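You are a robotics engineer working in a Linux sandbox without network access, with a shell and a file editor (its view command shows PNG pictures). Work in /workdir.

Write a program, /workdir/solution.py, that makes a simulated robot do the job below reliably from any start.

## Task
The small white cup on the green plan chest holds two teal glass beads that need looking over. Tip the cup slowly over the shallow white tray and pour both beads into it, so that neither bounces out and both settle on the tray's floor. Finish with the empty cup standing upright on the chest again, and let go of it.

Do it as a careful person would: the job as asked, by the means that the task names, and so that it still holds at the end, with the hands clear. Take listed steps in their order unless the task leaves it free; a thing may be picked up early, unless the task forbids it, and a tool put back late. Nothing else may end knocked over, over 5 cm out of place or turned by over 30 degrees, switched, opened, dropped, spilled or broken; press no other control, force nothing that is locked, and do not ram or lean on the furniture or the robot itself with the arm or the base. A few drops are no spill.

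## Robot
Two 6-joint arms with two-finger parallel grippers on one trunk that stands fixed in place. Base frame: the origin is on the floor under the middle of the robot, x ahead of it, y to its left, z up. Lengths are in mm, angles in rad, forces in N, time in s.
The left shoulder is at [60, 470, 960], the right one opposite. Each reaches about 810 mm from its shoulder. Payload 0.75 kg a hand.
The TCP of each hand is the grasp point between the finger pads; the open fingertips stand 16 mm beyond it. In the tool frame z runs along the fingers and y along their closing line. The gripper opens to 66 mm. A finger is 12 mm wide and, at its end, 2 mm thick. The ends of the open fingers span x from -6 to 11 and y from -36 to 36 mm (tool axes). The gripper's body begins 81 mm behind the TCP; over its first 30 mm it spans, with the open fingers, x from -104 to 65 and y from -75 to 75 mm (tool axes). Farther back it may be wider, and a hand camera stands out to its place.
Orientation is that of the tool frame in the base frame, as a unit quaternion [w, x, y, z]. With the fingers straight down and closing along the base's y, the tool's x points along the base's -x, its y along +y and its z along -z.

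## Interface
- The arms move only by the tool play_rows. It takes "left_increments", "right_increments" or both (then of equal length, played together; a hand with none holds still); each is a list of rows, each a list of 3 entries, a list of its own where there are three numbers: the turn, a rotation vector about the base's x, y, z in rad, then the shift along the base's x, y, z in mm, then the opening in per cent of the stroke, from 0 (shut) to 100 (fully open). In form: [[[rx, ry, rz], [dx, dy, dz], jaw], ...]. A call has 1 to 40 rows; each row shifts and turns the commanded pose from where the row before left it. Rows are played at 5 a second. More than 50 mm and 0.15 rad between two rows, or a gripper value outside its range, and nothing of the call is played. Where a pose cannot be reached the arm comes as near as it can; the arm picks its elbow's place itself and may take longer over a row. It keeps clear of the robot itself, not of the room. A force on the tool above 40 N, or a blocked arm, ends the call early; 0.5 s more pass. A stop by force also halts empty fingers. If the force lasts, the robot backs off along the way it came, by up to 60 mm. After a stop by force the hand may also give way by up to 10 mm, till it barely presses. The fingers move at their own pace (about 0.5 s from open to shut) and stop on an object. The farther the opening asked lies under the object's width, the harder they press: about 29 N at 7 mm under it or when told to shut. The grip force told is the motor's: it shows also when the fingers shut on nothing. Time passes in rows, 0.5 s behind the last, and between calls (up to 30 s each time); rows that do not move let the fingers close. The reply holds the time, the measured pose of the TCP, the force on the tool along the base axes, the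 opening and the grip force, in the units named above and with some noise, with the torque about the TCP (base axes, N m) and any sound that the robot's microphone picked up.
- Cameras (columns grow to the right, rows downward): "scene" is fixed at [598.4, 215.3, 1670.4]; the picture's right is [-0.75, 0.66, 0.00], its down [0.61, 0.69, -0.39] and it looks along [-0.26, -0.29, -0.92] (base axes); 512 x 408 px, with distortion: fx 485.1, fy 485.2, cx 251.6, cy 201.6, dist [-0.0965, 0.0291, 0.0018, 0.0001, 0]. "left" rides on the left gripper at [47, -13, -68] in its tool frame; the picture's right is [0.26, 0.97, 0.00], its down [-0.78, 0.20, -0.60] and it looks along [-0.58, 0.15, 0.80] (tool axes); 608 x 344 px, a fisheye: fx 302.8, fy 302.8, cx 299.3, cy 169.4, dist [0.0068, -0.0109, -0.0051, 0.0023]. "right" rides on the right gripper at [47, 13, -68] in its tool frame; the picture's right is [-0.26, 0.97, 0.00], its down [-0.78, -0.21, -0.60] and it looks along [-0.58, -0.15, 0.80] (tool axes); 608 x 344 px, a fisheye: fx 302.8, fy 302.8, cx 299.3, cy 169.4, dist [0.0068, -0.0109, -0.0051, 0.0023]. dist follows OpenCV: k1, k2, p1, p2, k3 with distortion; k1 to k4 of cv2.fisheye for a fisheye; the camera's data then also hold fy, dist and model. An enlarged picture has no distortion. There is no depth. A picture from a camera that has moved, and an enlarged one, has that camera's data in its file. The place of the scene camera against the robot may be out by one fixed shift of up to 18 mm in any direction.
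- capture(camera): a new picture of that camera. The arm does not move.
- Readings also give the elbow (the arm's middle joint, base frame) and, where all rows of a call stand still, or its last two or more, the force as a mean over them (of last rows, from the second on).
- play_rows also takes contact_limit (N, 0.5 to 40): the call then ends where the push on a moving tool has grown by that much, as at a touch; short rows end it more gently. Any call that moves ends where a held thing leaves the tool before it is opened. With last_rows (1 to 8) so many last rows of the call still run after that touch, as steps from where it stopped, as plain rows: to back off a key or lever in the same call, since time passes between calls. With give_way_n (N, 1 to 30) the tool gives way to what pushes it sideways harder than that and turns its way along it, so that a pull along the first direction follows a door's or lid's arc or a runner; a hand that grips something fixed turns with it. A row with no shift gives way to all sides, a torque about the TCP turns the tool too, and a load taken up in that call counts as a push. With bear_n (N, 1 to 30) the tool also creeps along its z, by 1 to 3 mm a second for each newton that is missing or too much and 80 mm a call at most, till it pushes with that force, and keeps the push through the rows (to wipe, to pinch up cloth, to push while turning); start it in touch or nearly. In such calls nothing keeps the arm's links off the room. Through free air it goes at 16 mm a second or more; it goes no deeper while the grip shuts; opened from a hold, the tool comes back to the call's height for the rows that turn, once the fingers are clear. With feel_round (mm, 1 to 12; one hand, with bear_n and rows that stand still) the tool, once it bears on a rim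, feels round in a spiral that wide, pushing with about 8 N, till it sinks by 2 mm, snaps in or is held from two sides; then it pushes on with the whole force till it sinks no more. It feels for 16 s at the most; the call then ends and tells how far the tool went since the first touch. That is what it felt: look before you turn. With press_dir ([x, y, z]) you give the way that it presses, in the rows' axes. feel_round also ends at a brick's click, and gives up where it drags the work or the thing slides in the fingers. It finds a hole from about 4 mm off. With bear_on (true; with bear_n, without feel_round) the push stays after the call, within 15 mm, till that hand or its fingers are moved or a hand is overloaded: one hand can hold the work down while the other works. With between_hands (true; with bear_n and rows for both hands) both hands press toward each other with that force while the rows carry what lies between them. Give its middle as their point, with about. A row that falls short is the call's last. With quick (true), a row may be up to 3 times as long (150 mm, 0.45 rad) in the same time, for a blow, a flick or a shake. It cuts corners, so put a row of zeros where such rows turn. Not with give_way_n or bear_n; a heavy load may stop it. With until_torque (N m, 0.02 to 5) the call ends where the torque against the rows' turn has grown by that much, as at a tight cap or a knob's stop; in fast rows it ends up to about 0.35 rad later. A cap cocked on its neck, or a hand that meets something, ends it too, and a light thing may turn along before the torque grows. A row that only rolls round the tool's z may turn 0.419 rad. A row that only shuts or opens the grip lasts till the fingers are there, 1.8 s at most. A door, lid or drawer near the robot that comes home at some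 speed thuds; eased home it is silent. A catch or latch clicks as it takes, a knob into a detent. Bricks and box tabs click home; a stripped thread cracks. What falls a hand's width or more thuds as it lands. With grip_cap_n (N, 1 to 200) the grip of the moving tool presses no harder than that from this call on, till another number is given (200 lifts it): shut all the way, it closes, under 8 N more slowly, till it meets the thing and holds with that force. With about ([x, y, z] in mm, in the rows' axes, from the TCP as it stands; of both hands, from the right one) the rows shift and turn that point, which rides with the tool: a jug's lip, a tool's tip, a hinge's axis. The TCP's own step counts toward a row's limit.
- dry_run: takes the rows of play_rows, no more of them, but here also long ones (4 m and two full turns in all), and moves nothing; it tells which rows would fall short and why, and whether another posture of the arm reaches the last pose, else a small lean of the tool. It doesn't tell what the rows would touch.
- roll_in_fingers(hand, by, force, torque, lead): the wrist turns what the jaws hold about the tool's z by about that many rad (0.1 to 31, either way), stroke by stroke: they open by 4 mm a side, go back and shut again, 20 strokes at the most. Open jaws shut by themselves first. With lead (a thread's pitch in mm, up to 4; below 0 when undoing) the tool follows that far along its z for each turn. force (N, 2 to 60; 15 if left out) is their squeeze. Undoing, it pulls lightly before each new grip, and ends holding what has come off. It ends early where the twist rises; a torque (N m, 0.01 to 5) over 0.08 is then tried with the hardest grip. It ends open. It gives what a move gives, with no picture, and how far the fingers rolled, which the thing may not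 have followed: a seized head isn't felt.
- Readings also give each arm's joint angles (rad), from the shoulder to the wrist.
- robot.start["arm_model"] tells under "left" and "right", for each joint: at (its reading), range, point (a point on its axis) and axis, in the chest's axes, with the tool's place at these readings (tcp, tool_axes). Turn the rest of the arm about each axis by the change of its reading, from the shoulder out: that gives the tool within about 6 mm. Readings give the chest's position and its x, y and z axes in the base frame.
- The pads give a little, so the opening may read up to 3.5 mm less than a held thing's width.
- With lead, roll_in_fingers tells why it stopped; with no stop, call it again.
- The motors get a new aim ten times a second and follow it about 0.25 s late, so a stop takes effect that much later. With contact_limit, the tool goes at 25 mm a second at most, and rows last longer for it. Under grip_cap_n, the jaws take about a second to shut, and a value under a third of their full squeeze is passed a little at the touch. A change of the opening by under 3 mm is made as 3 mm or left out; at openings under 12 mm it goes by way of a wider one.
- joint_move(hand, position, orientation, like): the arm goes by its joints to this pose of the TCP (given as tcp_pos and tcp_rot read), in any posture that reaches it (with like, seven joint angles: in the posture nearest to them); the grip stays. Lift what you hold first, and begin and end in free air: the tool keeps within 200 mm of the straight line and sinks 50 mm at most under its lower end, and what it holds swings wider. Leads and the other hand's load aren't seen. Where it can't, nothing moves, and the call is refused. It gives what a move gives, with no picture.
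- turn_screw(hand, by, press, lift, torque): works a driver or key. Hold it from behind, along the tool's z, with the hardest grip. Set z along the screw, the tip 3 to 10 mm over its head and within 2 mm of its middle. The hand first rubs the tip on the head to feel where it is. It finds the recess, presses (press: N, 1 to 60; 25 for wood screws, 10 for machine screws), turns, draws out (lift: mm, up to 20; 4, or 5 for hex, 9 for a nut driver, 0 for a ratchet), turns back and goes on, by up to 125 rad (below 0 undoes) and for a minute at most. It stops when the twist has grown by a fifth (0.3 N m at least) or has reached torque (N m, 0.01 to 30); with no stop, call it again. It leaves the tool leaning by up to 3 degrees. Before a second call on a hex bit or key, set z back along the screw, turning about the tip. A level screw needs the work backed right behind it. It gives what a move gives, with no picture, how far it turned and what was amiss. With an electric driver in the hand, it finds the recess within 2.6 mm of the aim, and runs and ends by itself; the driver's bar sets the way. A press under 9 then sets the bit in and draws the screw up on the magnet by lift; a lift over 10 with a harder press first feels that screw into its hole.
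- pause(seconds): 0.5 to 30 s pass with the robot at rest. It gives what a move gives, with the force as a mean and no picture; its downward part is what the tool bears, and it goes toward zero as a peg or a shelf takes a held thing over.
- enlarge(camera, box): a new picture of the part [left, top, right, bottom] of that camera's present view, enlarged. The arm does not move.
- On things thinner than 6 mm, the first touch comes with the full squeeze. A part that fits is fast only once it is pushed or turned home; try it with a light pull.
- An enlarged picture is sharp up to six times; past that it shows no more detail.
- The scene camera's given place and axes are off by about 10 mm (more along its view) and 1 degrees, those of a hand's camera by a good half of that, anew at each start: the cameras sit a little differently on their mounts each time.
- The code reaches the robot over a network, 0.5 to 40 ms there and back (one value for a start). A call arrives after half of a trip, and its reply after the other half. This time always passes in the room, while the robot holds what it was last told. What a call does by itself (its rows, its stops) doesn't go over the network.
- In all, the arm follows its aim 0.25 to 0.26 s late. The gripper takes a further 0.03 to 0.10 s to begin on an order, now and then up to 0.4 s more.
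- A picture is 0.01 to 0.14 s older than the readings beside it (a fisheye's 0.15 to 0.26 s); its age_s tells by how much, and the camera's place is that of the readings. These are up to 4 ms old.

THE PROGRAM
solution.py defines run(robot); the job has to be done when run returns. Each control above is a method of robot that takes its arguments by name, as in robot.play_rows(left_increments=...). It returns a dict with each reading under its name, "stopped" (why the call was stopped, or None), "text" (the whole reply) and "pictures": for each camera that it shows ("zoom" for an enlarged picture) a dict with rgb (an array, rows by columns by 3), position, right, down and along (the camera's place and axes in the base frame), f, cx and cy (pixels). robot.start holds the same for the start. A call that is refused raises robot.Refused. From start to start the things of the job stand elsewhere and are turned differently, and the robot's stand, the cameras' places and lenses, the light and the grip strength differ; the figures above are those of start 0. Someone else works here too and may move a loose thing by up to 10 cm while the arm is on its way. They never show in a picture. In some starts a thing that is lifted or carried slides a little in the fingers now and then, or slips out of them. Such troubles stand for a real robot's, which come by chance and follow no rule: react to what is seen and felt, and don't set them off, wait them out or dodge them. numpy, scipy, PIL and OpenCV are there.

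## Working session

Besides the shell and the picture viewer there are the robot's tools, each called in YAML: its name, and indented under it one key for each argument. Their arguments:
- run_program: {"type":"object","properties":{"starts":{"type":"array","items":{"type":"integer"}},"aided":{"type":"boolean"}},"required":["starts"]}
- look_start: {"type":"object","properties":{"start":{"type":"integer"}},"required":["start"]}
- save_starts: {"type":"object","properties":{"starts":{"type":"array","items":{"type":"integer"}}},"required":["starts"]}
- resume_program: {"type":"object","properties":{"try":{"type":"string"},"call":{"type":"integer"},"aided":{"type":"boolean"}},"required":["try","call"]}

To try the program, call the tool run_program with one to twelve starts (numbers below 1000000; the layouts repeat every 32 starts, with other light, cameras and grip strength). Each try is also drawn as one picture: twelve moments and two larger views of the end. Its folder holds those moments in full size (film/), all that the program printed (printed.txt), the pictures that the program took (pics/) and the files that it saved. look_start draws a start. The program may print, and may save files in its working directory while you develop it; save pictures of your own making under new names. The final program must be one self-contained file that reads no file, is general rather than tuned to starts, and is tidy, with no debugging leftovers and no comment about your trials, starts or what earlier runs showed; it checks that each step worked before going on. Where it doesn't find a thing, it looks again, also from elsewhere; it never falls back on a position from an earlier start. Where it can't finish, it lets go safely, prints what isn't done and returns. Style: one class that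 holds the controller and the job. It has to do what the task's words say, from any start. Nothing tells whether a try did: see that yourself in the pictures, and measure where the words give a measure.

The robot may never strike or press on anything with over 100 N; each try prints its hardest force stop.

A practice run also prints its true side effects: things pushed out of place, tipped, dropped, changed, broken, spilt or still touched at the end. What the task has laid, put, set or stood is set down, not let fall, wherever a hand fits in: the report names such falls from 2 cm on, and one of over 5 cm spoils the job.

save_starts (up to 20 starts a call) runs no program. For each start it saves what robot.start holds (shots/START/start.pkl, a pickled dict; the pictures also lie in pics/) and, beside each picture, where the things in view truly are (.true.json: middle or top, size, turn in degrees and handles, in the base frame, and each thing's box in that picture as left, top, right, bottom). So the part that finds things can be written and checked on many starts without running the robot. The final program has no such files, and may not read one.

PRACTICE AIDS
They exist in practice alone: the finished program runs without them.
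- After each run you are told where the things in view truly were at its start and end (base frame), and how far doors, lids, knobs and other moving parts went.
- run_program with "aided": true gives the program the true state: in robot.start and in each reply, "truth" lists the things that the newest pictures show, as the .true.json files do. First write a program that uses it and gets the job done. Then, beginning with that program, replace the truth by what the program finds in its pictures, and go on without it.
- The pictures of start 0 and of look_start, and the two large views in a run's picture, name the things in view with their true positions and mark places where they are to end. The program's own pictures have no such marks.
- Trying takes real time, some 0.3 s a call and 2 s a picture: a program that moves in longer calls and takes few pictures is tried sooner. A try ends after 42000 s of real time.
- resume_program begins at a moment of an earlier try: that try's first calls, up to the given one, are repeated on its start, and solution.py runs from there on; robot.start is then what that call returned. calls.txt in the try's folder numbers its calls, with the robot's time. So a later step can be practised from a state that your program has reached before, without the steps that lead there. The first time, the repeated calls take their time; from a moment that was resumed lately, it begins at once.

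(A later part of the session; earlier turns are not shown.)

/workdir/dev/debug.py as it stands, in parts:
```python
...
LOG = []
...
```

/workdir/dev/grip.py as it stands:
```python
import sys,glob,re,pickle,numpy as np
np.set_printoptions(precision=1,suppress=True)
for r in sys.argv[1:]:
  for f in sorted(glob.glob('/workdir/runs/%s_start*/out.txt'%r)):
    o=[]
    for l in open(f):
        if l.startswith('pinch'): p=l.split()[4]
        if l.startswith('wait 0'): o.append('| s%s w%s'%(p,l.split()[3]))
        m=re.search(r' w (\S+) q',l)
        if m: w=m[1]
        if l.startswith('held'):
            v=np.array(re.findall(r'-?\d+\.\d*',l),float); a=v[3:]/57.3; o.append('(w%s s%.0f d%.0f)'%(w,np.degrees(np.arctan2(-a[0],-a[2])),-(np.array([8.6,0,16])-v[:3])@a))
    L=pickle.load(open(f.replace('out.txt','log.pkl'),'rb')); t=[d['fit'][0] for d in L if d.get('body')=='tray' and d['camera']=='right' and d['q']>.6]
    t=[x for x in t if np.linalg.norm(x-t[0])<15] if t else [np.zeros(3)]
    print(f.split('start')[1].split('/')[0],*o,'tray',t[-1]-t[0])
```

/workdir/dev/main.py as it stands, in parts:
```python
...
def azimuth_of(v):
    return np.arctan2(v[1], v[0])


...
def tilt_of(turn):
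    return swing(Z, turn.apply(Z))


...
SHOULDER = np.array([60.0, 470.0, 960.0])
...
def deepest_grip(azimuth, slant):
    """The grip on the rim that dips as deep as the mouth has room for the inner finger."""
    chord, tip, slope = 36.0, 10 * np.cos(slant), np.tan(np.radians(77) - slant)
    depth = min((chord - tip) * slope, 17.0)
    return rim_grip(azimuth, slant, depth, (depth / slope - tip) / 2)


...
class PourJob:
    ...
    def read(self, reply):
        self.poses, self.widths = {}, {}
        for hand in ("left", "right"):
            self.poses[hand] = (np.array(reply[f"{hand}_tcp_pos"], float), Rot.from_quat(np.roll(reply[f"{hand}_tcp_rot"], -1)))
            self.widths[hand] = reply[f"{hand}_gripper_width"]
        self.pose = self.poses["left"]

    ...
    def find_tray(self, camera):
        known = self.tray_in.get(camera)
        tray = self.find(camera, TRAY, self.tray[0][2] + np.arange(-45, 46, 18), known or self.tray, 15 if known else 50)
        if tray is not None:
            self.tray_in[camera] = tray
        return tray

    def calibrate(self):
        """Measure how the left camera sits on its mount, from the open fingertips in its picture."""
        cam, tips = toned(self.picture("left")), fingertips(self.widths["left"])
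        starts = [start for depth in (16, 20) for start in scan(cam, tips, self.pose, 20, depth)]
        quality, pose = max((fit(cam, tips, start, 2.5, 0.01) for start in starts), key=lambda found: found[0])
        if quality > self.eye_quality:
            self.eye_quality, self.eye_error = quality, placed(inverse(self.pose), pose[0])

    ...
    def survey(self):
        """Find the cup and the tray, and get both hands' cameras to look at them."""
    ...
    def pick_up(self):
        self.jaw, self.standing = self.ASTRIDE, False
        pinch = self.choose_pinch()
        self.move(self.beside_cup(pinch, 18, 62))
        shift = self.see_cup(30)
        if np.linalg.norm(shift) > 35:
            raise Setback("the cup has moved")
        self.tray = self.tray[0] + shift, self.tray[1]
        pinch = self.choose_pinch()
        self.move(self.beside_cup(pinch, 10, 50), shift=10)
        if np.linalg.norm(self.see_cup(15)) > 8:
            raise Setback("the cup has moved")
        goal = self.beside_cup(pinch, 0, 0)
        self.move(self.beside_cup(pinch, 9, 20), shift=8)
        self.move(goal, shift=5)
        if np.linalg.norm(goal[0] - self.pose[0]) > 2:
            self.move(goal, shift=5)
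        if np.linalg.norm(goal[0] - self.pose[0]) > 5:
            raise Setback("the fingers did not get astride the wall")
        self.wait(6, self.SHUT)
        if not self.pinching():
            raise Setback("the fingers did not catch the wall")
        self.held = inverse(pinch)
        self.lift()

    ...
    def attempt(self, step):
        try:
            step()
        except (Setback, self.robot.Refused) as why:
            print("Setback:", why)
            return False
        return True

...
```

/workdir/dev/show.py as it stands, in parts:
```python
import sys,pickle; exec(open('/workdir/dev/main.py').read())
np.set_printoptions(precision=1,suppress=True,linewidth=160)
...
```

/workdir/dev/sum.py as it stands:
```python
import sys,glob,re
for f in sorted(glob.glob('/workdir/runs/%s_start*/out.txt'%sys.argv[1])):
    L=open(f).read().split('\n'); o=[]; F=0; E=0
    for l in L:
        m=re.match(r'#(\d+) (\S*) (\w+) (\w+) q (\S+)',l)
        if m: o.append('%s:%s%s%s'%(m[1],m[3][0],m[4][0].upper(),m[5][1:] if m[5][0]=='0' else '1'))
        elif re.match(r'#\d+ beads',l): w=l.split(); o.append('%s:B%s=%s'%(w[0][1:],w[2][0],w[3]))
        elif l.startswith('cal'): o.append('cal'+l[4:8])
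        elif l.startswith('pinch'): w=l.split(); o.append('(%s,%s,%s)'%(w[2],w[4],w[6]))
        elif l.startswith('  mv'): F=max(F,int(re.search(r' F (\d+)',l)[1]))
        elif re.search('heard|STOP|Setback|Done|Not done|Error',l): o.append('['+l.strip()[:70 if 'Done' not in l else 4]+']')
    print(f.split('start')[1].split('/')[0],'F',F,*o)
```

View /workdir/runs/016_start153/film.png

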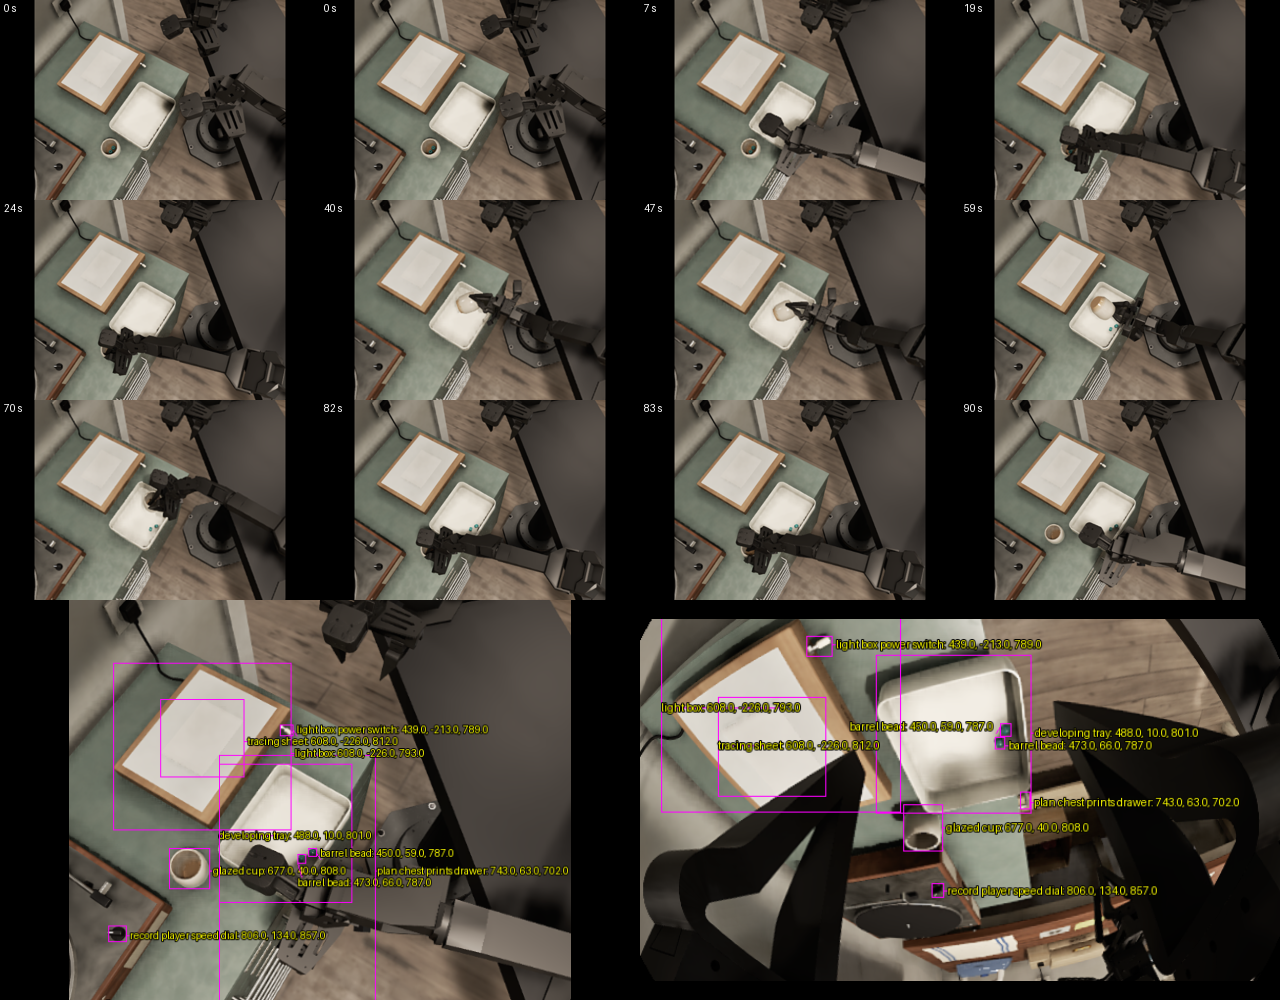

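```bash
cd /workdir; python - <<'E'
s=open('dev/main.py').read()
s=s.replace('''        self.tray = self.tray[0] + shift, self.tray[1]
        pinch = self.choose_pinch()
''','''        self.tray = self.tray[0] + shift, self.tray[1]
        self.follow_tray()
        pinch = self.choose_pinch()
''')
s=s.replace('''    def calibrate(self):''','''    def follow_tray(self):
        """Move the tray's pose by as much as the right camera sees it to have moved."""
        before, now = self.tray_in.get("right"), self.find_tray("right")
        if before is not None and now is not None:
            self.tray = self.tray[0] + now[0] - before[0], tilt_of(now[1]).inv() * now[1]

    def calibrate(self):''')
open('dev/main.py','w').write(s)
E
cat > dev/fake.py <<'E'

import os, re
class Fake(Dbg):
    mode = None
    def shove(s, d):
        print('FAKE tray', d); s.tray = s.tray[0] + d, s.tray[1]
        s.tray_in = {k: v and (v[0] + d, v[1]) for k, v in s.tray_in.items()}; s.mode = None
    def pick_up(s):
        if s.mode == 'cup': print('FAKE cup'); s.cup = s.cup[0] + [-40, 80, 0], s.cup[1]; s.mode = None
        if s.mode == 'cup2': print('FAKE cup'); s.cup = s.cup[0] + [20, -25, 0], s.cup[1]; s.mode = None
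        if s.mode == 'tray': s.shove(np.array([-60., -70, 0]))
        super().pick_up()
        if s.mode == 'tray2': s.shove(np.array([-70., 60, 0]))
    def choose_pinch(s):
        if s.mode == 'far': return deepest_grip(azimuth_of(s.cup[0] - SHOULDER) + np.radians(20), np.radians(56))
        return super().choose_pinch()
def run(robot):
    buf = io.StringIO(); n = int(os.environ.get('N', 0)) or round(float(robot.start['left_tcp_pos'][0]) * 10)
    with contextlib.redirect_stdout(buf):
        try:
            job = Fake(robot); job.mode = MODE
            if job.mode == 'far':
                job.survey(); job.pick_up(); d = np.array([42., -62, 0])
                turn = Rot.from_rotvec((azimuth_of(job.home[0] + d - SHOULDER) - azimuth_of(job.home[0] - SHOULDER)) * Z)
                job.grasp = job.home[0] + d + turn.apply(job.grasp[0] - job.home[0]), turn * job.grasp[1]; job.home = job.home[0] + d, job.home[1]
                job.attempt(job.retrace); job.attempt(job.set_down); job.attempt(job.recover)
                old = job; job = Fake(robot); job.read(old.reply); job.command, job.sag = old.command, old.sag; print('FAKE far')
            job.run()
        except Exception: print(traceback.format_exc())
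    open('out.txt', 'w').write(buf.getvalue()); pickle.dump(LOG, open('log.pkl', 'wb'))
E
python - <<'E'
import re
s=open('/workdir/dev/fake.py').read()
s=s.replace("; n = int(os.environ.get('N', 0)) or round(float(robot.start['left_tcp_pos'][0]) * 10)","; t = [t['centre'] for t in robot.start['truth'] if t['name'] == 'developing tray'][0]; MODE = {491: 'cup', 456: 'tray', 495: 'tray2', 441: 'far', 498: 'cup2', 478: 'far'}[round(t[0])]")
open('/workdir/dev/fake.py','w').write(s)
E
cat dev/main.py dev/debug.py dev/fake.py > solution.py; python -c "import solution"
```

```text
(no output)
```

run_program:
  starts: [193,194,197,199,200,202]
  aided: true

```text
start 193: the program ran to its end; ended at 106 s after 89 calls; force stops 0; side effects: none; picture: runs/019_start193/film.png
truly, at the start (base frame, mm): glazed cup middle [629.0, 106.0, 808.0], turned 45.0 degrees; developing tray middle [491.0, -5.0, 801.0], turned -126.0 degrees; barrel bead middle [636.0, 112.0, 787.0], turned 45.0 degrees; barrel bead middle [623.0, 100.0, 787.0], turned 45.0 degrees; light box power switch middle [439.0, -213.0, 789.0], turned to -0.0 degrees (shut 0.0, open 50.0)
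truly, at the end (base frame, mm): glazed cup middle [625.0, 100.0, 808.0], turned 57.0 degrees; developing tray middle [491.0, -5.0, 801.0], turned -126.0 degrees; barrel bead middle [491.0, 50.0, 785.0], turned 40.0 degrees; barrel bead middle [490.0, -2.0, 785.0], turned -40.0 degrees; light box power switch middle [439.0, -213.0, 789.0], turned to -0.0 degrees (shut 0.0, open 50.0); record player speed dial middle [806.0, 134.0, 857.0], turned to 0.0 degrees (shut 0.0, open 60.0); tracing sheet middle [608.0, -226.0, 812.0], turned 45.0 degrees; plan chest prints drawer middle [743.0, 63.0, 702.0], slid to 0.0 (shut 0.0, open 403.0); light box middle [608.0, -226.0, 793.0], turned -135.0 degrees
truly, parts that move: light box power switch turns from 0 (shut) to 50 (open) degrees: -0 at the start, -0 to -0 on the way, -0 at the end; record player speed dial turns from 0 (shut) to 60 (open) degrees: 0 at the start, 0 to 0 on the way, 0 at the end; plan chest prints drawer slides from 0 (shut) to 403 (open) mm: 0 at the start, 0 to 0 on the way, 0 at the end; plan chest postcards drawer slides from 0 (shut) to 403 (open) mm: 0 at the start, 0 to 0 on the way, 0 at the end; record player cue lever turns from 0 (shut) to 50 (open) degrees: 0 at the start, 0 to 0 on the way, 0 at the end; record player tone arm turns from 0 (shut) to 32 (open) degrees: 0 at the start, 0 to 0 on the way, 0 at the end; plan chest paintings drawer slides from 0 (shut) to 403 (open) mm: 0 at the start, 0 to 0 on the way, 0 at the end; record player platter turns from 0 (shut) to 360 (open) degrees: 0 at the start, 0 to 0 on the way, 0 at the end

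start 194: the program ran to its end; ended at 93 s after 66 calls; force stops 0; side effects: none; picture: runs/019_start194/film.png
truly, at the start (base frame, mm): glazed cup middle [629.0, 106.0, 808.0], turned 45.0 degrees; developing tray middle [456.0, -57.0, 801.0], turned -135.0 degrees; light box power switch middle [439.0, -213.0, 789.0], turned to -0.0 degrees (shut 0.0, open 50.0)
truly, at the end (base frame, mm): glazed cup middle [630.0, 105.0, 808.0], turned 58.0 degrees; developing tray middle [456.0, -57.0, 801.0], turned -135.0 degrees; barrel bead middle [367.0, -89.0, 785.0], turned -148.0 degrees; barrel bead middle [420.0, -87.0, 787.0], turned 102.0 degrees; light box power switch middle [439.0, -213.0, 789.0], turned to -0.0 degrees (shut 0.0, open 50.0); record player speed dial middle [806.0, 134.0, 857.0], turned to 0.0 degrees (shut 0.0, open 60.0); plan chest prints drawer middle [743.0, 63.0, 702.0], slid to 0.0 (shut 0.0, open 403.0); tracing sheet middle [608.0, -226.0, 812.0], turned 45.0 degrees; light box middle [608.0, -226.0, 793.0], turned -135.0 degrees
truly, parts that move: light box power switch turns from 0 (shut) to 50 (open) degrees: -0 at the start, -0 to -0 on the way, -0 at the end; record player speed dial turns from 0 (shut) to 60 (open) degrees: 0 at the start, 0 to 0 on the way, 0 at the end; plan chest prints drawer slides from 0 (shut) to 403 (open) mm: 0 at the start, 0 to 0 on the way, 0 at the end; plan chest postcards drawer slides from 0 (shut) to 403 (open) mm: 0 at the start, 0 to 0 on the way, 0 at the end; record player cue lever turns from 0 (shut) to 50 (open) degrees: 0 at the start, 0 to 0 on the way, 0 at the end; record player tone arm turns from 0 (shut) to 32 (open) degrees: 0 at the start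, 0 to 0 on the way, 0 at the end; plan chest paintings drawer slides from 0 (shut) to 403 (open) mm: 0 at the start, 0 to 0 on the way, 0 at the end; record player platter turns from 0 (shut) to 360 (open) degrees: 0 at the start, 0 to 0 on the way, 0 at the end

start 197: the program ran to its end; ended at 118 s after 82 calls; force stops 0; side effects: none; picture: runs/019_start197/film.png
truly, at the start (base frame, mm): glazed cup middle [629.0, 106.0, 808.0], turned 45.0 degrees; developing tray middle [495.0, -7.0, 801.0], turned 47.0 degrees; barrel bead middle [636.0, 112.0, 787.0], turned 45.0 degrees; barrel bead middle [623.0, 100.0, 787.0], turned 45.0 degrees; light box power switch middle [439.0, -213.0, 789.0], turned to -0.0 degrees (shut 0.0, open 50.0); tracing sheet middle [608.0, -226.0, 812.0], turned 45.0 degrees
truly, at the end (base frame, mm): glazed cup middle [630.0, 104.0, 808.0], turned 57.0 degrees; developing tray middle [495.0, -7.0, 801.0], turned 47.0 degrees; barrel bead middle [439.0, 21.0, 785.0], turned -28.0 degrees; barrel bead middle [486.0, 19.0, 785.0], turned -107.0 degrees; light box power switch middle [439.0, -213.0, 789.0], turned to -0.0 degrees (shut 0.0, open 50.0); record player speed dial middle [806.0, 134.0, 857.0], turned to 0.0 degrees (shut 0.0, open 60.0); tracing sheet middle [608.0, -226.0, 812.0], turned 45.0 degrees; plan chest prints drawer middle [743.0, 63.0, 702.0], slid to 0.0 (shut 0.0, open 403.0); light box middle [608.0, -226.0, 793.0], turned -135.0 degrees
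truly, parts that move: light box power switch turns from 0 (shut) to 50 (open) degrees: -0 at the start, -0 to -0 on the way, -0 at the end; record player speed dial turns from 0 (shut) to 60 (open) degrees: 0 at the start, 0 to 0 on the way, 0 at the end; plan chest prints drawer slides from 0 (shut) to 403 (open) mm: 0 at the start, 0 to 0 on the way, 0 at the end; plan chest postcards drawer slides from 0 (shut) to 403 (open) mm: 0 at the start, 0 to 0 on the way, 0 at the end; record player cue lever turns from 0 (shut) to 50 (open) degrees: 0 at the start, 0 to 0 on the way, 0 at the end; record player tone arm turns from 0 (shut) to 32 (open) degrees: 0 at the start, 0 to 0 on the way, 0 at the end; record player platter turns from 0 (shut) to 360 (open) degrees: 0 at the start, 0 to 0 on the way, 0 at the end; plan chest paintings drawer slides from 0 (shut) to 403 (open) mm: 0 at the start, 0 to 0 on the way, 0 at the end

start 199: the program ran to its end; ended at 117 s after 139 calls; force stops 0; side effects: none; picture: runs/019_start199/film.png
truly, at the start (base frame, mm): glazed cup middle [629.0, 106.0, 808.0], turned 45.0 degrees; developing tray middle [441.0, -55.0, 801.0], turned -127.0 degrees; barrel bead middle [623.0, 100.0, 787.0], turned 45.0 degrees; light box power switch middle [439.0, -213.0, 789.0], turned to -0.0 degrees (shut 0.0, open 50.0)
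truly, at the end (base frame, mm): glazed cup middle [685.0, 37.0, 808.0], turned 54.0 degrees; developing tray middle [441.0, -55.0, 801.0], turned -127.0 degrees; barrel bead middle [676.0, 31.0, 787.0], turned 52.0 degrees; record player speed dial middle [806.0, 134.0, 857.0], turned to 0.0 degrees (shut 0.0, open 60.0); light box power switch middle [439.0, -213.0, 789.0], turned to -0.0 degrees (shut 0.0, open 50.0); plan chest prints drawer middle [743.0, 63.0, 702.0], slid to 0.0 (shut 0.0, open 403.0); record player cue lever middle [898.0, -47.0, 876.0], turned to 0.0 degrees (shut 0.0, open 50.0); tracing sheet middle [608.0, -226.0, 812.0], turned 45.0 degrees; record player tone arm middle [921.0, -22.0, 883.0], turned to 0.0 degrees (shut 0.0, open 32.0); light box middle [608.0, -226.0, 793.0], turned -135.0 degrees; plan chest postcards drawer middle [743.0, 63.0, 604.0], slid to 0.0 (shut 0.0, open 403.0)
truly, parts that move: light box power switch turns from 0 (shut) to 50 (open) degrees: -0 at the start, -0 to -0 on the way, -0 at the end; record player speed dial turns from 0 (shut) to 60 (open) degrees: 0 at the start, 0 to 0 on the way, 0 at the end; plan chest prints drawer slides from 0 (shut) to 403 (open) mm: 0 at the start, 0 to 0 on the way, 0 at the end; plan chest postcards drawer slides from 0 (shut) to 403 (open) mm: 0 at the start, 0 to 0 on the way, 0 at the end; record player cue lever turns from 0 (shut) to 50 (open) degrees: 0 at the start, 0 to 0 on the way, 0 at the end; record player tone arm turns from 0 (shut) to 32 (open) degrees: 0 at the start, 0 to 0 on the way, 0 at the end; plan chest paintings drawer slides from 0 (shut) to 403 (open) mm: 0 at the start, 0 to 0 on the way, 0 at the end; record player platter turns from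 0 (shut) to 360 (open) degrees: 0 at the start, 0 to 0 on the way, 0 at the end

start 200: the program ran to its end; ended at 354 s after 343 calls; force stops 0; side effects: none; picture: runs/019_start200/film.png
truly, at the start (base frame, mm): glazed cup middle [629.0, 106.0, 808.0], turned 45.0 degrees; developing tray middle [498.0, -4.0, 801.0], turned 47.0 degrees; barrel bead middle [623.0, 100.0, 787.0], turned 45.0 degrees; light box power switch middle [439.0, -213.0, 789.0], turned to -0.0 degrees (shut 0.0, open 50.0)
truly, at the end (base frame, mm): glazed cup middle [634.0, 108.0, 808.0], turned -173.0 degrees; developing tray middle [498.0, -4.0, 801.0], turned 47.0 degrees; barrel bead middle [537.0, -5.0, 785.0], turned 176.0 degrees; barrel bead middle [582.0, 97.0, 783.0], turned -82.0 degrees; light box power switch middle [439.0, -213.0, 789.0], turned to -0.0 degrees (shut 0.0, open 50.0); tracing sheet middle [608.0, -226.0, 812.0], turned 45.0 degrees; light box middle [608.0, -226.0, 793.0], turned -135.0 degrees; record player speed dial middle [806.0, 134.0, 857.0], turned to 0.0 degrees (shut 0.0, open 60.0)
truly, parts that move: light box power switch turns from 0 (shut) to 50 (open) degrees: -0 at the start, -0 to -0 on the way, -0 at the end; record player speed dial turns from 0 (shut) to 60 (open) degrees: 0 at the start, 0 to 0 on the way, 0 at the end; plan chest prints drawer slides from 0 (shut) to 403 (open) mm: 0 at the start, 0 to 0 on the way, 0 at the end; record player cue lever turns from 0 (shut) to 50 (open) degrees: 0 at the start, 0 to 0 on the way, 0 at the end; plan chest postcards drawer slides from 0 (shut) to 403 (open) mm: 0 at the start, 0 to 0 on the way, 0 at the end; record player tone arm turns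 from 0 (shut) to 32 (open) degrees: 0 at the start, 0 to 0 on the way, 0 at the end; record player platter turns from 0 (shut) to 360 (open) degrees: 0 at the start, 0 to 0 on the way, 0 at the end; plan chest paintings drawer slides from 0 (shut) to 403 (open) mm: 0 at the start, 0 to 0 on the way, 0 at the end

start 202: the program ran to its end; ended at 133 s after 117 calls; force stops 0; side effects: none; picture: runs/019_start202/film.png
truly, at the start (base frame, mm): glazed cup middle [629.0, 106.0, 808.0], turned 45.0 degrees; developing tray middle [478.0, -16.0, 801.0], turned -135.0 degrees; barrel bead middle [636.0, 112.0, 787.0], turned 45.0 degrees; barrel bead middle [623.0, 100.0, 787.0], turned 45.0 degrees; light box power switch middle [439.0, -213.0, 789.0], turned to -0.0 degrees (shut 0.0, open 50.0); tracing sheet middle [608.0, -226.0, 812.0], turned 45.0 degrees
truly, at the end (base frame, mm): glazed cup middle [687.0, 58.0, 808.0], turned 116.0 degrees; developing tray middle [478.0, -16.0, 801.0], turned -135.0 degrees; barrel bead middle [403.0, 11.0, 787.0], turned 26.0 degrees; barrel bead middle [432.0, 31.0, 787.0], turned 165.0 degrees; record player speed dial middle [806.0, 134.0, 857.0], turned to 0.0 degrees (shut 0.0, open 60.0); light box power switch middle [439.0, -213.0, 789.0], turned to -0.0 degrees (shut 0.0, open 50.0); plan chest prints drawer middle [743.0, 63.0, 702.0], slid to 0.0 (shut 0.0, open 403.0); tracing sheet middle [608.0, -226.0, 812.0], turned 45.0 degrees; light box middle [608.0, -226.0, 793.0], turned -135.0 degrees; record player cue lever middle [898.0, -47.0, 876.0], turned to 0.0 degrees (shut 0.0, open 50.0); record player tone arm middle [921.0, -22.0, 883.0], turned to 0.0 degrees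 (shut 0.0, open 32.0); plan chest postcards drawer middle [743.0, 63.0, 604.0], slid to 0.0 (shut 0.0, open 403.0)
truly, parts that move: light box power switch turns from 0 (shut) to 50 (open) degrees: -0 at the start, -0 to -0 on the way, -0 at the end; record player speed dial turns from 0 (shut) to 60 (open) degrees: 0 at the start, 0 to 0 on the way, 0 at the end; plan chest prints drawer slides from 0 (shut) to 403 (open) mm: 0 at the start, 0 to 0 on the way, 0 at the end; plan chest postcards drawer slides from 0 (shut) to 403 (open) mm: 0 at the start, 0 to 0 on the way, 0 at the end; record player cue lever turns from 0 (shut) to 50 (open) degrees: 0 at the start, 0 to 0 on the way, 0 at the end; record player tone arm turns from 0 (shut) to 32 (open) degrees: 0 at the start, 0 to 0 on the way, 0 at the end; plan chest paintings drawer slides from 0 (shut) to 403 (open) mm: 0 at the start, 0 to 0 on the way, 0 at the end; record player platter turns from 0 (shut) to 360 (open) degrees: 0 at the start, 0 to 0 on the way, -0 at the end
```

```bash
cd /workdir; python dev/sum.py 019 | cut -c1-900; python dev/grip.py 019; grep -vE "^>|pinch" runs/019_start200/out.txt | sed -n 1,75p | cut -c1-200
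```

```text
193 F 26 0:sC.99 1:sT.96 cal0.99 2:lC.98 3:rT.80 4:rC.79 (26,48,-35) 5:lC.30 6:lC.40 7:lC.44 8:lC.29 9:lC.41 [Setback: the cup does not stand where it was] 10:sC.54 11:sC1 12:sT.97 13:lC.98 14:rT.80 15:rC.80 (22,48,-30) 16:lC.72 17:rT.81 (22,48,-30) 18:lC.75 19:lC.80 20:lC.74 21:rT.74 22:rC.76 23:lC.76 24:lC.85 25:rT.81 26:Br=2 [Done]
194 F 27 0:sC.99 1:sT.90 cal0.97 2:lC1 3:rT.97 4:rC.91 (26,48,-35) 5:lC.79 6:rT1 7:rT.95 (22,48,-35) 8:lC.77 9:lC.81 10:lC.78 11:rT.76 12:rC.80 13:lC.82 14:lC.87 15:rT.93 16:Br=2 [Done]
197 F 30 0:sC.32 1:sC.97 2:sT.95 cal0.98 3:lC1 4:rT.93 5:rC.82 (22,48,-30) 6:lC.71 7:rT.94 (22,48,-30) 8:lC.74 9:lC.78 10:lC.74 11:rT.78 12:rC.45 13:rC.90 [Setback: the tray has moved] 14:lC.78 15:rT.76 16:rC.80 [heard: thud] 17:lC.78 18:lC.85 19:rT.92 20:Br=2 [Done]
199 F 36 0:sC1 1:sT.93 cal0.99 2:lC1 3:rT.89 4:rC.93 5:lC.76 6:rT.85 7:lC.75 8:lC.85 9:lC.83 10:lC.69 11:sC1 12:sT.04 13:sT.76 14:sT.40 15:sT.33 [Setback: the arm cannot go that way] [Setback: the arm cannot go that way] 16:sC1 17:sT.02 18:sT.77 19:sT.39 20:sT.34 [Setback: the arm cannot go that way] [Setback: the arm cannot go that way] 21:sC1 22:sT.03 23:sT.77 24:sT.33 25:sT.03 [Setback: the arm cannot go that way] [Setback: the arm cannot go that way] 26:sC1 27:sT.04 28:sT.77 29:sT.39 30:sT.04 [Setback: the arm cannot go that way] [Setback: the arm cannot go that way] 31:sC1 32:sT.05 33:sT.76 34:sT.33 35:sT.06 [Setback: the arm cannot go that way] [Setback: the arm cannot go that way] 36:sC1 37:sT.04 38:sT.77 39:sT.39 40:sT.03 [Setback: the arm cannot go that way] [Setback: the arm cannot go that way] 41:sC1 42:sT.03 43:sT.76 44:sT.34 45:sT.04 [Setback: the arm cannot go that way] [Se
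200 F 28 0:sC1 1:sT.87 cal0.98 2:lC1 3:rT.94 4:rC.79 (18,48,-26) 5:lC.88 [Setback: the cup has moved] 6:sC.99 7:sT.90 8:lC1 9:rT.92 10:rC.80 (26,48,-8) 11:lC.83 12:rT.94 (26,48,-8) 13:lC.78 [STOP stopped in row 7 (left hand): the held thing left the tool; the c] [Setback: stopped in row 7 (left hand): the held thing left the tool; t] 14:sC.99 15:sT.96 16:lC.96 17:rT.91 18:rC.92 (22,48,-35) 19:lC.79 20:rT.94 (22,48,-35) 21:lC.76 [STOP stopped in row 7 (left hand): the held thing left the tool; the c] [Setback: stopped in row 7 (left hand): the held thing left the tool; t] 22:sC.29 23:sC.24 24:sC1 25:sT.70 26:sT.35 27:sT1 28:sT.60 29:lC.98 30:rT.93 31:rC.92 (18,48,-35) 32:lC.83 33:rT.96 (22,48,-36) 34:lC.75 [STOP stopped in row 10 (left hand): the held thing left the tool; the ] [Setback: stopped in row 10 (left hand): the held thing left the tool; ] 35:sC.29 36:sC.96 37:sT.01 38:sT.44 39:
202 F 35 0:sC.98 1:sT.93 cal0.99 2:lC.98 3:rT.92 4:rC.90 5:lC.82 6:rT.92 7:lC.73 8:lC.78 9:lC.74 10:lC.81 11:sC1 12:sT.87 cal0.97 13:lC.99 14:rT.93 15:rC.85 (19,58,-23) 16:lC.78 17:rT.90 (19,58,-23) 18:lC.72 19:lC.91 20:lC.96 21:rT.82 22:rC.87 [STOP stopped in row 18 (left hand): the held thing left the tool; the ] [Setback: stopped in row 18 (left hand): the held thing left the tool; ] 23:sC.42 24:sC1 25:sT.87 26:lC.98 27:rT.89 28:rC.91 29:rT.88 30:Br=2 [Done]
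193 | s48 w8.0 (w5.7 s35 d15) (w5.7 s36 d15) (w5.7 s35 d14) tray [-0.5  0.7 -0. ]
194 | s48 w8.2 (w5.8 s33 d15) (w5.8 s34 d16) (w5.8 s34 d14) tray [-0.   0.2  0.1]
197 | s48 w9.3 (w6.7 s36 d15) (w6.7 s36 d16) (w6.7 s36 d16) (w6.7 s36 d15) tray [-0.2 -0.2  0.1]
199 | s48 w6.2 (w3.0 s42 d11) (w3.0 s41 d12) tray [ 0.1  0.1 -0.2]
200 | s48 w8.0 | s48 w9.1 | s48 w8.8 | s48 w5.9 | s48 w8.8 (w7.3 s40 d13) | s48 w6.3 (w5.9 s45 d15) (w5.9 s43 d15) (w3.1 s32 d15) | s48 w7.7 (w6.6 s42 d15) (w6.3 s43 d16) (w4.5 s32 d14) tray [ 0.2 -0.4 -0.4]
202 | s48 w7.0 (w4.2 s43 d10) (w4.2 s43 d10) | s58 w7.7 (w7.4 s56 d8) (w7.4 s56 d8) tray [-0.2  0.3 -0. ]
#0 look_round<survey scene cup q 1.00 [627. 102. 847.] d [ 4.6 19.5 27. ] ang 1.2
#1 look_round<survey scene tray q 0.87 [497. -11. 832.] d [ -8.  -16.4 -21.8] ang 1.7
  mv t8 look_from<survey [489. 202. 997.] err [ 1.  -0.   6.2] F 16 w 66.1 q [ 70.   3.  77. -11.]
cal 0.98 [-8.  -2.4 11.9]
#2 see_cup<survey left cup q 1.00 [624. 104. 845.] d [-2.6  1.6 -2.3] ang 2.3
#3 survey right tray q 0.94 [492. -17. 831.] d [-5.3 -6.  -0.7] ang 1.3
     truth [('glaz', [629.0, 106.0, 808.0], 0), ('deve', [498.0, -4.0, 801.0], 0), ('barr', [623.0, 100.0, 787.0], 0)]
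#4 survey right cup q 0.79 [623.  94. 844.] d [ 3.5 -4.2  2.3] ang 3.6
reg [493.  -7. 830.] d [-3.5  4.2 -2.2] yaw 48
FAKE cup
  mv t13 pick_up<pick_up [629. 114. 897.] err [-2.1 -0.3 -0.5] F 20 w 33.9 q [ 70. -30.  23.  29.]
#5 see_cup<pick_up<pick_up left cup q 0.88 [629. 112. 839.] d [-15.1  33.6  -6. ] ang 0.4
Setback: the cup has moved
     truth [('glaz', [629.0, 106.0, 808.0], 0), ('deve', [498.0, -4.0, 801.0], 0), ('barr', [623.0, 100.0, 787.0], 0)]
wait 52.0 w 33.9
     truth [('glaz', [629.0, 106.0, 808.0], 0), ('deve', [498.0, -4.0, 801.0], 0), ('barr', [623.0, 100.0, 787.0], 0)]
  mv t19 let_go<recover [596. 122. 943.] err [-0.  -0.8  0.3] F 22 w 33.9 q [ 78. -31.  25.  30.]
  mv t21 look_from<recover [490. 210. 989.] err [0.9 2.5 5.7] F 9 w 66.1 q [ 73.   2.  75. -10.]
#6 look_round<survey scene cup q 0.99 [627. 102. 847.] d [ 4.7 19.7 27.4] ang 1.2
#7 look_round<survey scene tray q 0.90 [497. -12. 833.] d [ -8.4 -16.6 -21.8] ang 1.3
  mv t24 look_from<survey [489. 202. 997.] err [-0.   0.2 -1.7] F 20 w 66.1 q [ 70.   2.  77. -11.]
#8 see_cup<survey left cup q 1.00 [625. 103. 844.] d [-2.6  1.1 -2.9] ang 2.3
#9 survey right tray q 0.92 [492. -18. 831.] d [ 0.2 -0.3 -0.2] ang 0.1
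     truth [('glaz', [629.0, 106.0, 808.0], 0), ('deve', [498.0, -4.0, 801.0], 0), ('barr', [623.0, 100.0, 787.0], 0)]
#10 survey right cup q 0.80 [623.  93. 844.] d [ 3.  -4.4  3. ] ang 3.6
reg [494.  -7. 830.] d [-3.   4.4 -2.9] yaw 48
  mv t28 pick_up<pick_up [605. 135. 897.] err [-1.9 -4.  -1.1] F 18 w 33.9 q [ 77. -47.  28.  52.]
#11 see_cup<pick_up<pick_up left cup q 0.83 [629. 113. 838.] d [ 4.6  9.9 -6.5] ang 0.7
#12 follow_tray<pick_up<pick_up right tray q 0.94 [492. -18. 831.] d [-0.3 -0.1 -0.3] ang 0.1
  mv t31 pick_up<pick_up [611. 140. 879.] err [ 0.8 -1.7  3.3] F 7 w 33.9 q [ 77. -52.  27.  57.]
#13 see_cup<pick_up<pick_up left cup q 0.78 [630. 114. 838.] d [0.6 1.2 0.1] ang 0.7
  mv t33 pick_up<pick_up [634. 139. 858.] err [-3.3 -1.  -2.5] F 20 w 33.9 q [ 71. -47.  27.  52.]
  mv t35 pick_up<pick_up [643. 140. 838.] err [0.3 0.  2.2] F 19 w 33.9 q [ 68. -48.  26.  53.]
  mv t36 pick_up<pick_up [643. 140. 838.] err [1.  0.  1.6] F 21 w 33.9 q [ 68. -48.  26.  53.]
     truth [('glaz', [629.0, 106.0, 808.0], 0), ('deve', [498.0, -4.0, 801.0], 0)]
wait 0.0 w 8.0
     truth [('glaz', [631.0, 109.0, 808.0], 0), ('deve', [498.0, -4.0, 801.0], 0)]
  mv t39 lift<pick_up<pick_up [644. 140. 858.] err [ -1.9   1.4 -10.5] F 11 w 5.2 q [ 67. -44.  28.  48.]
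   STOP stopped in row 7 (left hand): the held thing left the tool; the commanded pose is now the measured one [-11.4, 8.6, -1.8] [0.611, 0.75, 0.0, 1.122, -0.614, 0.593, 0.661]
Setback: stopped in row 7 (left hand): the held thing left the tool; the commanded pose is now the measured one
  mv t43 recover [642. 141. 939.] err [ 2.4 -1.6 11.9] F 9 w 0.0 q [ 62. -32.  37.  34.]
  mv t44 retrace<recover [644. 140. 914.] err [-0.6  0.9  6.5] F 8 w 0.0 q [ 66. -37.  32.  41.]
  mv t47 look_from<recover [490. 211. 988.] err [ 2.6 -3.2  9. ] F 8 w 65.8 q [ 72.   3.  75. -11.]
#14 look_round<survey scene cup q 0.99 [669. 139. 846.] d [ 4.4 16.9 25.6] ang 1.1
#15 look_round<survey scene tray q 0.96 [497. -11. 833.] d [ -8.1 -13.5 -19.6] ang 1.2
  mv t50 look_from<survey [524. 228. 996.] err [-0.5 -0.2 -0.1] F 22 w 65.8 q [ 64.   2.  79. -11.]
#16 see_cup<survey left cup q 0.96 [668. 141. 844.] d [-1.5  1.6 -1.2] ang 2.4
#17 survey right tray q 0.91 [492. -18. 831.] d [ 0.1 -0.1  0.2] ang 0.1
     truth [('glaz', [672.0, 144.0, 808.0], 0), ('deve', [498.0, -4.0, 801.0], 0), ('barr', [667.0, 134.0, 789.0], 90)]
#18 survey right cup q 0.92 [665. 130. 844.] d [ 2.1 -4.3  4.2] ang 3.5
reg [495.  -7. 829.] d [-2.1  4.4 -4.1] yaw 48
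  mv t53 pick_up<pick_up [648. 173. 897.] err [-3.3  0.1 -2.9] F 16 w 34.6 q [ 73. -40.  26.  41.]
#19 see_cup<pick_up<pick_up left cup q 0.79 [672. 150. 839.] d [ 3.9  9.4 -5.2] ang 0.3
#20 follow_tray<pick_up<pick_up right tray q 0.94 [492. -18. 831.] d [-0.   0.1 -0.1] ang 0.1
  mv t55 pick_up<pick_up [653. 178. 879.] err [-0.6  1.9 -2.1] F 18 w 34.6 q [ 72. -43.  25.  45.]
#21 see_cup<pick_up<pick_up left cup q 0.76 [673. 152. 839.] d [ 0.8  1.5 -0.3] ang 0.5
  mv t58 pick_up<pick_up [676. 176. 859.] err [-1.2 -0.9 -1.8] F 22 w 34.6 q [ 65. -40.  25.  41.]
  mv t59 pick_up<pick_up [686. 177. 839.] err [-0.2 -1.1  2.6] F 22 w 34.6 q [ 61. -39.  25.  40.]
  mv t60 pick_up<pick_up [686. 177. 839.] err [ 0.5 -1.3  2.1] F 21 w 34.6 q [ 61. -37.  25.  38.]
     truth [('glaz', [672.0, 144.0, 808.0], 0), ('deve', [498.0, -4.0, 801.0], 0)]
wait 0.0 w 9.1
     truth [('glaz', [675.0, 144.0, 808.0], 1), ('deve', [498.0, -4.0, 801.0], 0)]
   STOP stopped in row 7 (left hand): the held thing left the tool; the commanded pose is now the measured one [9.4, -5.4, 0.4] [0.511, 0.897, 0.0, 1.028, -0.583, 0.494, 0.59]
Setback: stopped in row 7 (left hand): the held thing left the tool; the commanded pose is now the measured one
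  mv t66 recover [688. 177. 886.] err [ 3.1 -1.4 11.5] F 10 w 0.0 q [ 57. -31.  31.  30.]
  mv t68 retrace<recover [644. 140. 914.] err [ 0.7 -0.4  5.5] F 25 w 0.0 q [ 65. -37.  33.  40.]
  mv t70 look_from<recover [526. 238. 989.] err [ 2.3 -2.7  8.9] F 8 w 65.8 q [ 65.   2.  78. -10.]
#22 look_round<survey scene cup q 0.29 [630. 200. 939.] d [-7.3 47.1 18.6] ang 1.7
#23 look_round<survey scene cup q 0.24 [141. -49. 647.] d [-64.4 -51.4 -72.7] ang 0.8
#24 look_round<survey scene cup q 1.00 [683. 144. 845.] d [ 2.7 16.8 25.4] ang 1.3
#25 look_round<survey scene tray q 0.70 [497. -11. 832.] d [ -8.  -13.7 -20.5] ang 1.8
#26 look_round<survey scene tray q 0.35 [ 578. -279.  820.] d [10.1 18.2  9.6] ang 1.2
#27 look_round<survey scene tray q -0.01 [ 655. -196.  824.] d [ 0.2 -3.3 -7.2] ang 0.7
#28 look_round<survey scene tray q 0.60 [ 615. -218.  854.] d [15.5 74.8 43.2] ang 2.4
  mv t78 look_from<survey [536. 231. 995.] err [-0.2 -0.4  0.6] F 23 w 65.8 q [ 61.   2.  80. -10.]
```

View /workdir/runs/019_start200/film.png

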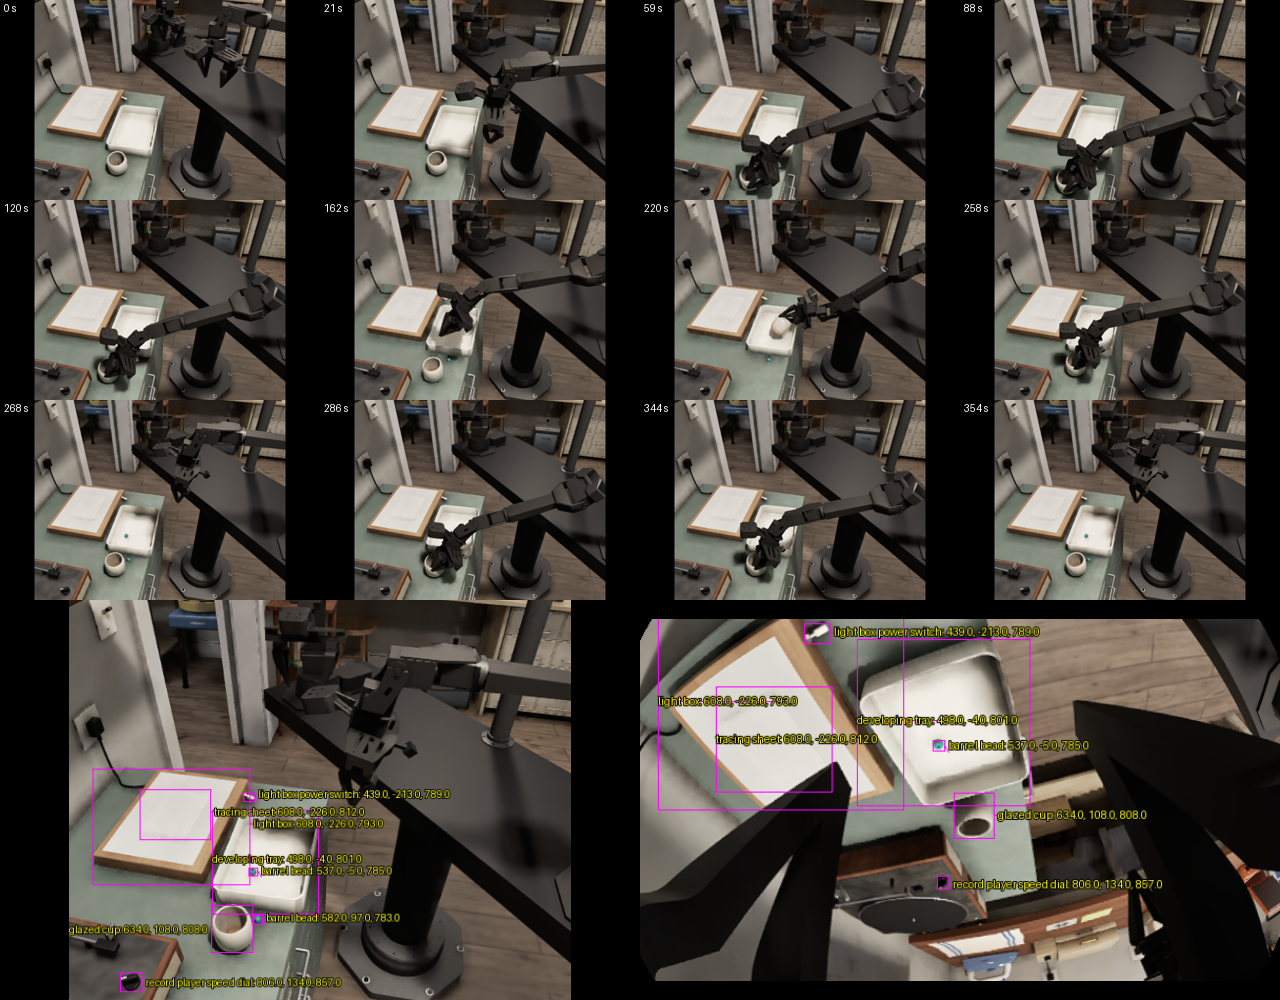

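```bash
cd /workdir; grep -E "STOP|heard|wait 0|lift|held|truth.*'deve.*barr|carry|Done|done" runs/019_start200/out.txt | cut -c1-210 | sed -e "s/('deve', \[498.0, -4.0, 801.0\], 0), //" | sed -n 4,48p; echo; grep -E "STOP|heard|wait|lift|held|truth|carry|tip" runs/019_start202/out.txt | cut -c1-180 | tail -22
```

```text
     truth [('glaz', [629.0, 106.0, 808.0], 0), ('barr', [623.0, 100.0, 787.0], 0)]
wait 0.0 w 8.0
  mv t39 lift<pick_up<pick_up [644. 140. 858.] err [ -1.9   1.4 -10.5] F 11 w 5.2 q [ 67. -44.  28.  48.]
   STOP stopped in row 7 (left hand): the held thing left the tool; the commanded pose is now the measured one [-11.4, 8.6, -1.8] [0.611, 0.75, 0.0, 1.122, -0.614, 0.593, 0.661]
Setback: stopped in row 7 (left hand): the held thing left the tool; the commanded pose is now the measured one
     truth [('glaz', [672.0, 144.0, 808.0], 0), ('barr', [667.0, 134.0, 789.0], 90)]
wait 0.0 w 9.1
   STOP stopped in row 7 (left hand): the held thing left the tool; the commanded pose is now the measured one [9.4, -5.4, 0.4] [0.511, 0.897, 0.0, 1.028, -0.583, 0.494, 0.59]
Setback: stopped in row 7 (left hand): the held thing left the tool; the commanded pose is now the measured one
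     truth [('glaz', [686.0, 149.0, 808.0], 0), ('barr', [683.0, 139.0, 789.0], 90)]
wait 0.0 w 8.8
  mv t92 lift<pick_up<pick_up [699. 183. 867.] err [ -0.9   1.3 -12.1] F 10 w 7.7 q [ 54. -31.  31.  30.]
   STOP stopped in row 10 (left hand): the held thing left the tool; the commanded pose is now the measured one [-7.4, 5.6, -0.2] [0.611, 0.815, 0.0, 1.168, -0.756, 0.489, 0.829]
Setback: stopped in row 10 (left hand): the held thing left the tool; the commanded pose is now the measured one
     truth [('glaz', [665.0, 115.0, 808.0], 0), ('barr', [652.0, 107.0, 789.0], 90), ('barr', [666.0, 101.0, 789.0], 90)]
wait 0.0 w 5.9
  mv t122 lift<pick_up<pick_up [680. 148. 868.] err [-1.3  0.9 -9.3] F 12 w 5.9 q [ 57. -32.  29.  32.]
  mv t124 lift<pick_up<pick_up [644. 140. 864.] err [-0.3  0.6 -0.7] F 28 w 5.9 q [ 67. -44.  28.  49.]
   STOP stopped in row 6 (left hand): the held thing left the tool; the commanded pose is now the measured one [2.2, -2.5, 2.0] [0.613, 0.75, 0.0, 1.108, -0.63, 0.588, 0.682]
Setback: stopped in row 6 (left hand): the held thing left the tool; the commanded pose is now the measured one
     truth [('glaz', [678.0, 135.0, 808.0], 0), ('barr', [687.0, 129.0, 789.0], 90)]
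wait 0.0 w 8.8
  mv t154 lift<pick_up<pick_up [692. 168. 868.] err [ -0.8   0.7 -12.4] F 11 w 7.7 q [ 55. -31.  30.  31.]
  mv t156 lift<pick_up<pick_up [644. 140. 864.] err [-0.9 -0.4 -2.2] F 27 w 7.3 q [ 67. -44.  28.  48.]
  mv t158 lift<pick_up<pick_up [643. 140. 926.] err [-0.3 -0.8  1. ] F 10 w 7.3 q [ 64. -36.  34.  39.]
#61 check_hold<lift<pick_up<pick_up left cup q 0.78 
held [ -0.6 -25.6  -2.2] [-35.5  13.2 -43. ]
   STOP stopped in row 5 (left hand): the held thing left the tool; the commanded pose is now the measured one [-2.4, 1.8, -1.7] [0.737, 0.667, 0.0, 1.227, -0.763, 0.639, 0.88]
Setback: stopped in row 5 (left hand): the held thing left the tool; the commanded pose is now the measured one
     truth [('glaz', [658.0, 130.0, 808.0], 0), ('barr', [582.0, 97.0, 783.0], 90)]
     truth [('glaz', [658.0, 130.0, 808.0], 0), ('barr', [582.0, 97.0, 783.0], 90)]
wait 0.0 w 6.3
     truth [('glaz', [661.0, 132.0, 809.0], 2), ('barr', [582.0, 97.0, 783.0], 90)]
  mv t198 lift<pick_up<pick_up [674. 164. 868.] err [ -0.1   0.7 -11. ] F 10 w 5.9 q [ 62. -37.  27.  37.]
  mv t200 lift<pick_up<pick_up [644. 140. 864.] err [-0.5  0.4 -2.4] F 23 w 5.9 q [ 67. -44.  27.  48.]
  mv t202 lift<pick_up<pick_up [644. 140. 926.] err [ 0.6 -0.8  1.1] F 10 w 5.9 q [ 63. -34.  35.  37.]
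#77 check_hold<lift<pick_up<pick_up left cup q 0.79 
held [  1.2 -23.8  -5.6] [-39.2  12.7 -39.8]
  mv t207 carry_to_tray<pour [471.  17. 924.] err [ 0.8 -1.7  6. ] F 15 w 5.9 q [ 75. -52.  46.  68.]
  mv t213 carry_to_tray<pour [471.  17. 939.] err [-0.7  0.5  1.3] F 19 w 5.9 q [ 102. -149.   29.   78.]
held [  0.3 -23.9  -6.4] [-37.8  14.2 -40.6]
     truth [('glaz', [476.0, 14.0, 903.0], 60), ('barr', [486.0, 14.0, 882.0], 88)]
     truth [('glaz', [493.0, 15.0, 931.0], 134), ('barr', [537.0, -5.0, 785.0], 0), ('barr', [582.0, 97.0, 783.0], 90)]
held [  1.1 -25.9  -2.4] [-29.8  10.3 -47.9]
     truth [('glaz', [636.0, 109.0, 810.0], 4), ('barr', [537.0, -5.0, 785.0], 0), ('barr', [582.0, 97.0, 783.0], 90)]

wait 0.0 w 7.7
     truth [('glaz', [695.0, 48.0, 808.0], 0), ('deve', [478.0, -16.0, 801.0], 0), ('barr', [697.0, 59.0, 787.0], 0), ('barr', [688.0, 44.0, 787.0], 0)]
  mv t70 lift<pick_up<pick_up [708.  83. 865.] err [  0.1   1.8 -11.3] F 10 w 7.4 q [ 32. -33.  30.  30.]
  mv t72 lift<pick_up<pick_up [709.  84. 919.] err [-0.3  1.1 -3.5] F 10 w 7.4 q [ 28. -27.  37.  23.]
#19 check_hold<lift<pick_up<pick_up left cup q 0.91 
held [  1.1 -25.7   2.8] [-46.7  11.5 -31.1]
  mv t77 carry_to_tray<pour [456.  24. 927.] err [ 2.8 -0.4  8.8] F 22 w 7.4 q [ 77. -65.  54.  88.]
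  mv t84 carry_to_tray<pour [456.  24. 942.] err [ 1.1 -0.6  7.6] F 18 w 7.4 q [ 101. -122.   19.   52.]
#20 check_hold<tip<pour left cup q 0.96 
held [  1.2 -26.8   2.4] [-46.6  11.9 -31.1]
#21 tip<pour right tray q 0.82 [479. -17. 826.] d [0.4 0.2 0. ] ang 0.1
     truth [('glaz', [462.0, 26.0, 907.0], 60), ('deve', [478.0, -16.0, 801.0], 0), ('barr', [472.0, 21.0, 886.0], 103), ('barr', [468.0, 36.0, 885.0], 68)]
#22 tip<pour right cup q 0.87 [440.  13. 924.] d [-4.2 13.8 -6.3] ang 5.6
  mv t90 tip<pour [460.  10. 871.] err [-0.6  0.1 -2.6] F 6 w 7.4 q [  99. -132.   26.   64.]
  mv t102 tip<pour [460.  10. 879.] err [-0.5 -2.   2.7] F 6 w 7.4 q [ 102. -147.   42.  -35.]
wait None w 7.4
     truth [('glaz', [482.0, -2.0, 906.0], 134), ('deve', [478.0, -16.0, 801.0], 0), ('barr', [403.0, 11.0, 787.0], 90), ('barr', [432.0, 31.0, 787.0], 90)]
  mv t108 tip<pour [460.  10. 871.] err [0.7 0.6 1.3] F 18 w 7.4 q [  99. -132.   26.   64.]
   STOP stopped in row 18 (left hand): the held thing left the tool; the commanded pose is now the measured one [16.2, -12.5, 0.5] [0.621, 1.068, 0.0, 0.595, -0.525, 0.606, 0.489]
Setback: stopped in row 18 (left hand): the held thing left the tool; the commanded pose is now the measured one
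     truth [('glaz', [687.0, 58.0, 808.0], 0), ('deve', [478.0, -16.0, 801.0], 0), ('barr', [403.0, 11.0, 787.0], 90), ('barr', [432.0, 31.0, 787.0], 90)]
     truth [('glaz', [687.0, 58.0, 808.0], 0), ('deve', [478.0, -16.0, 801.0], 0), ('barr', [403.0, 11.0, 787.0], 90), ('barr', [432.0, 31.0, 787.0], 90)]
```

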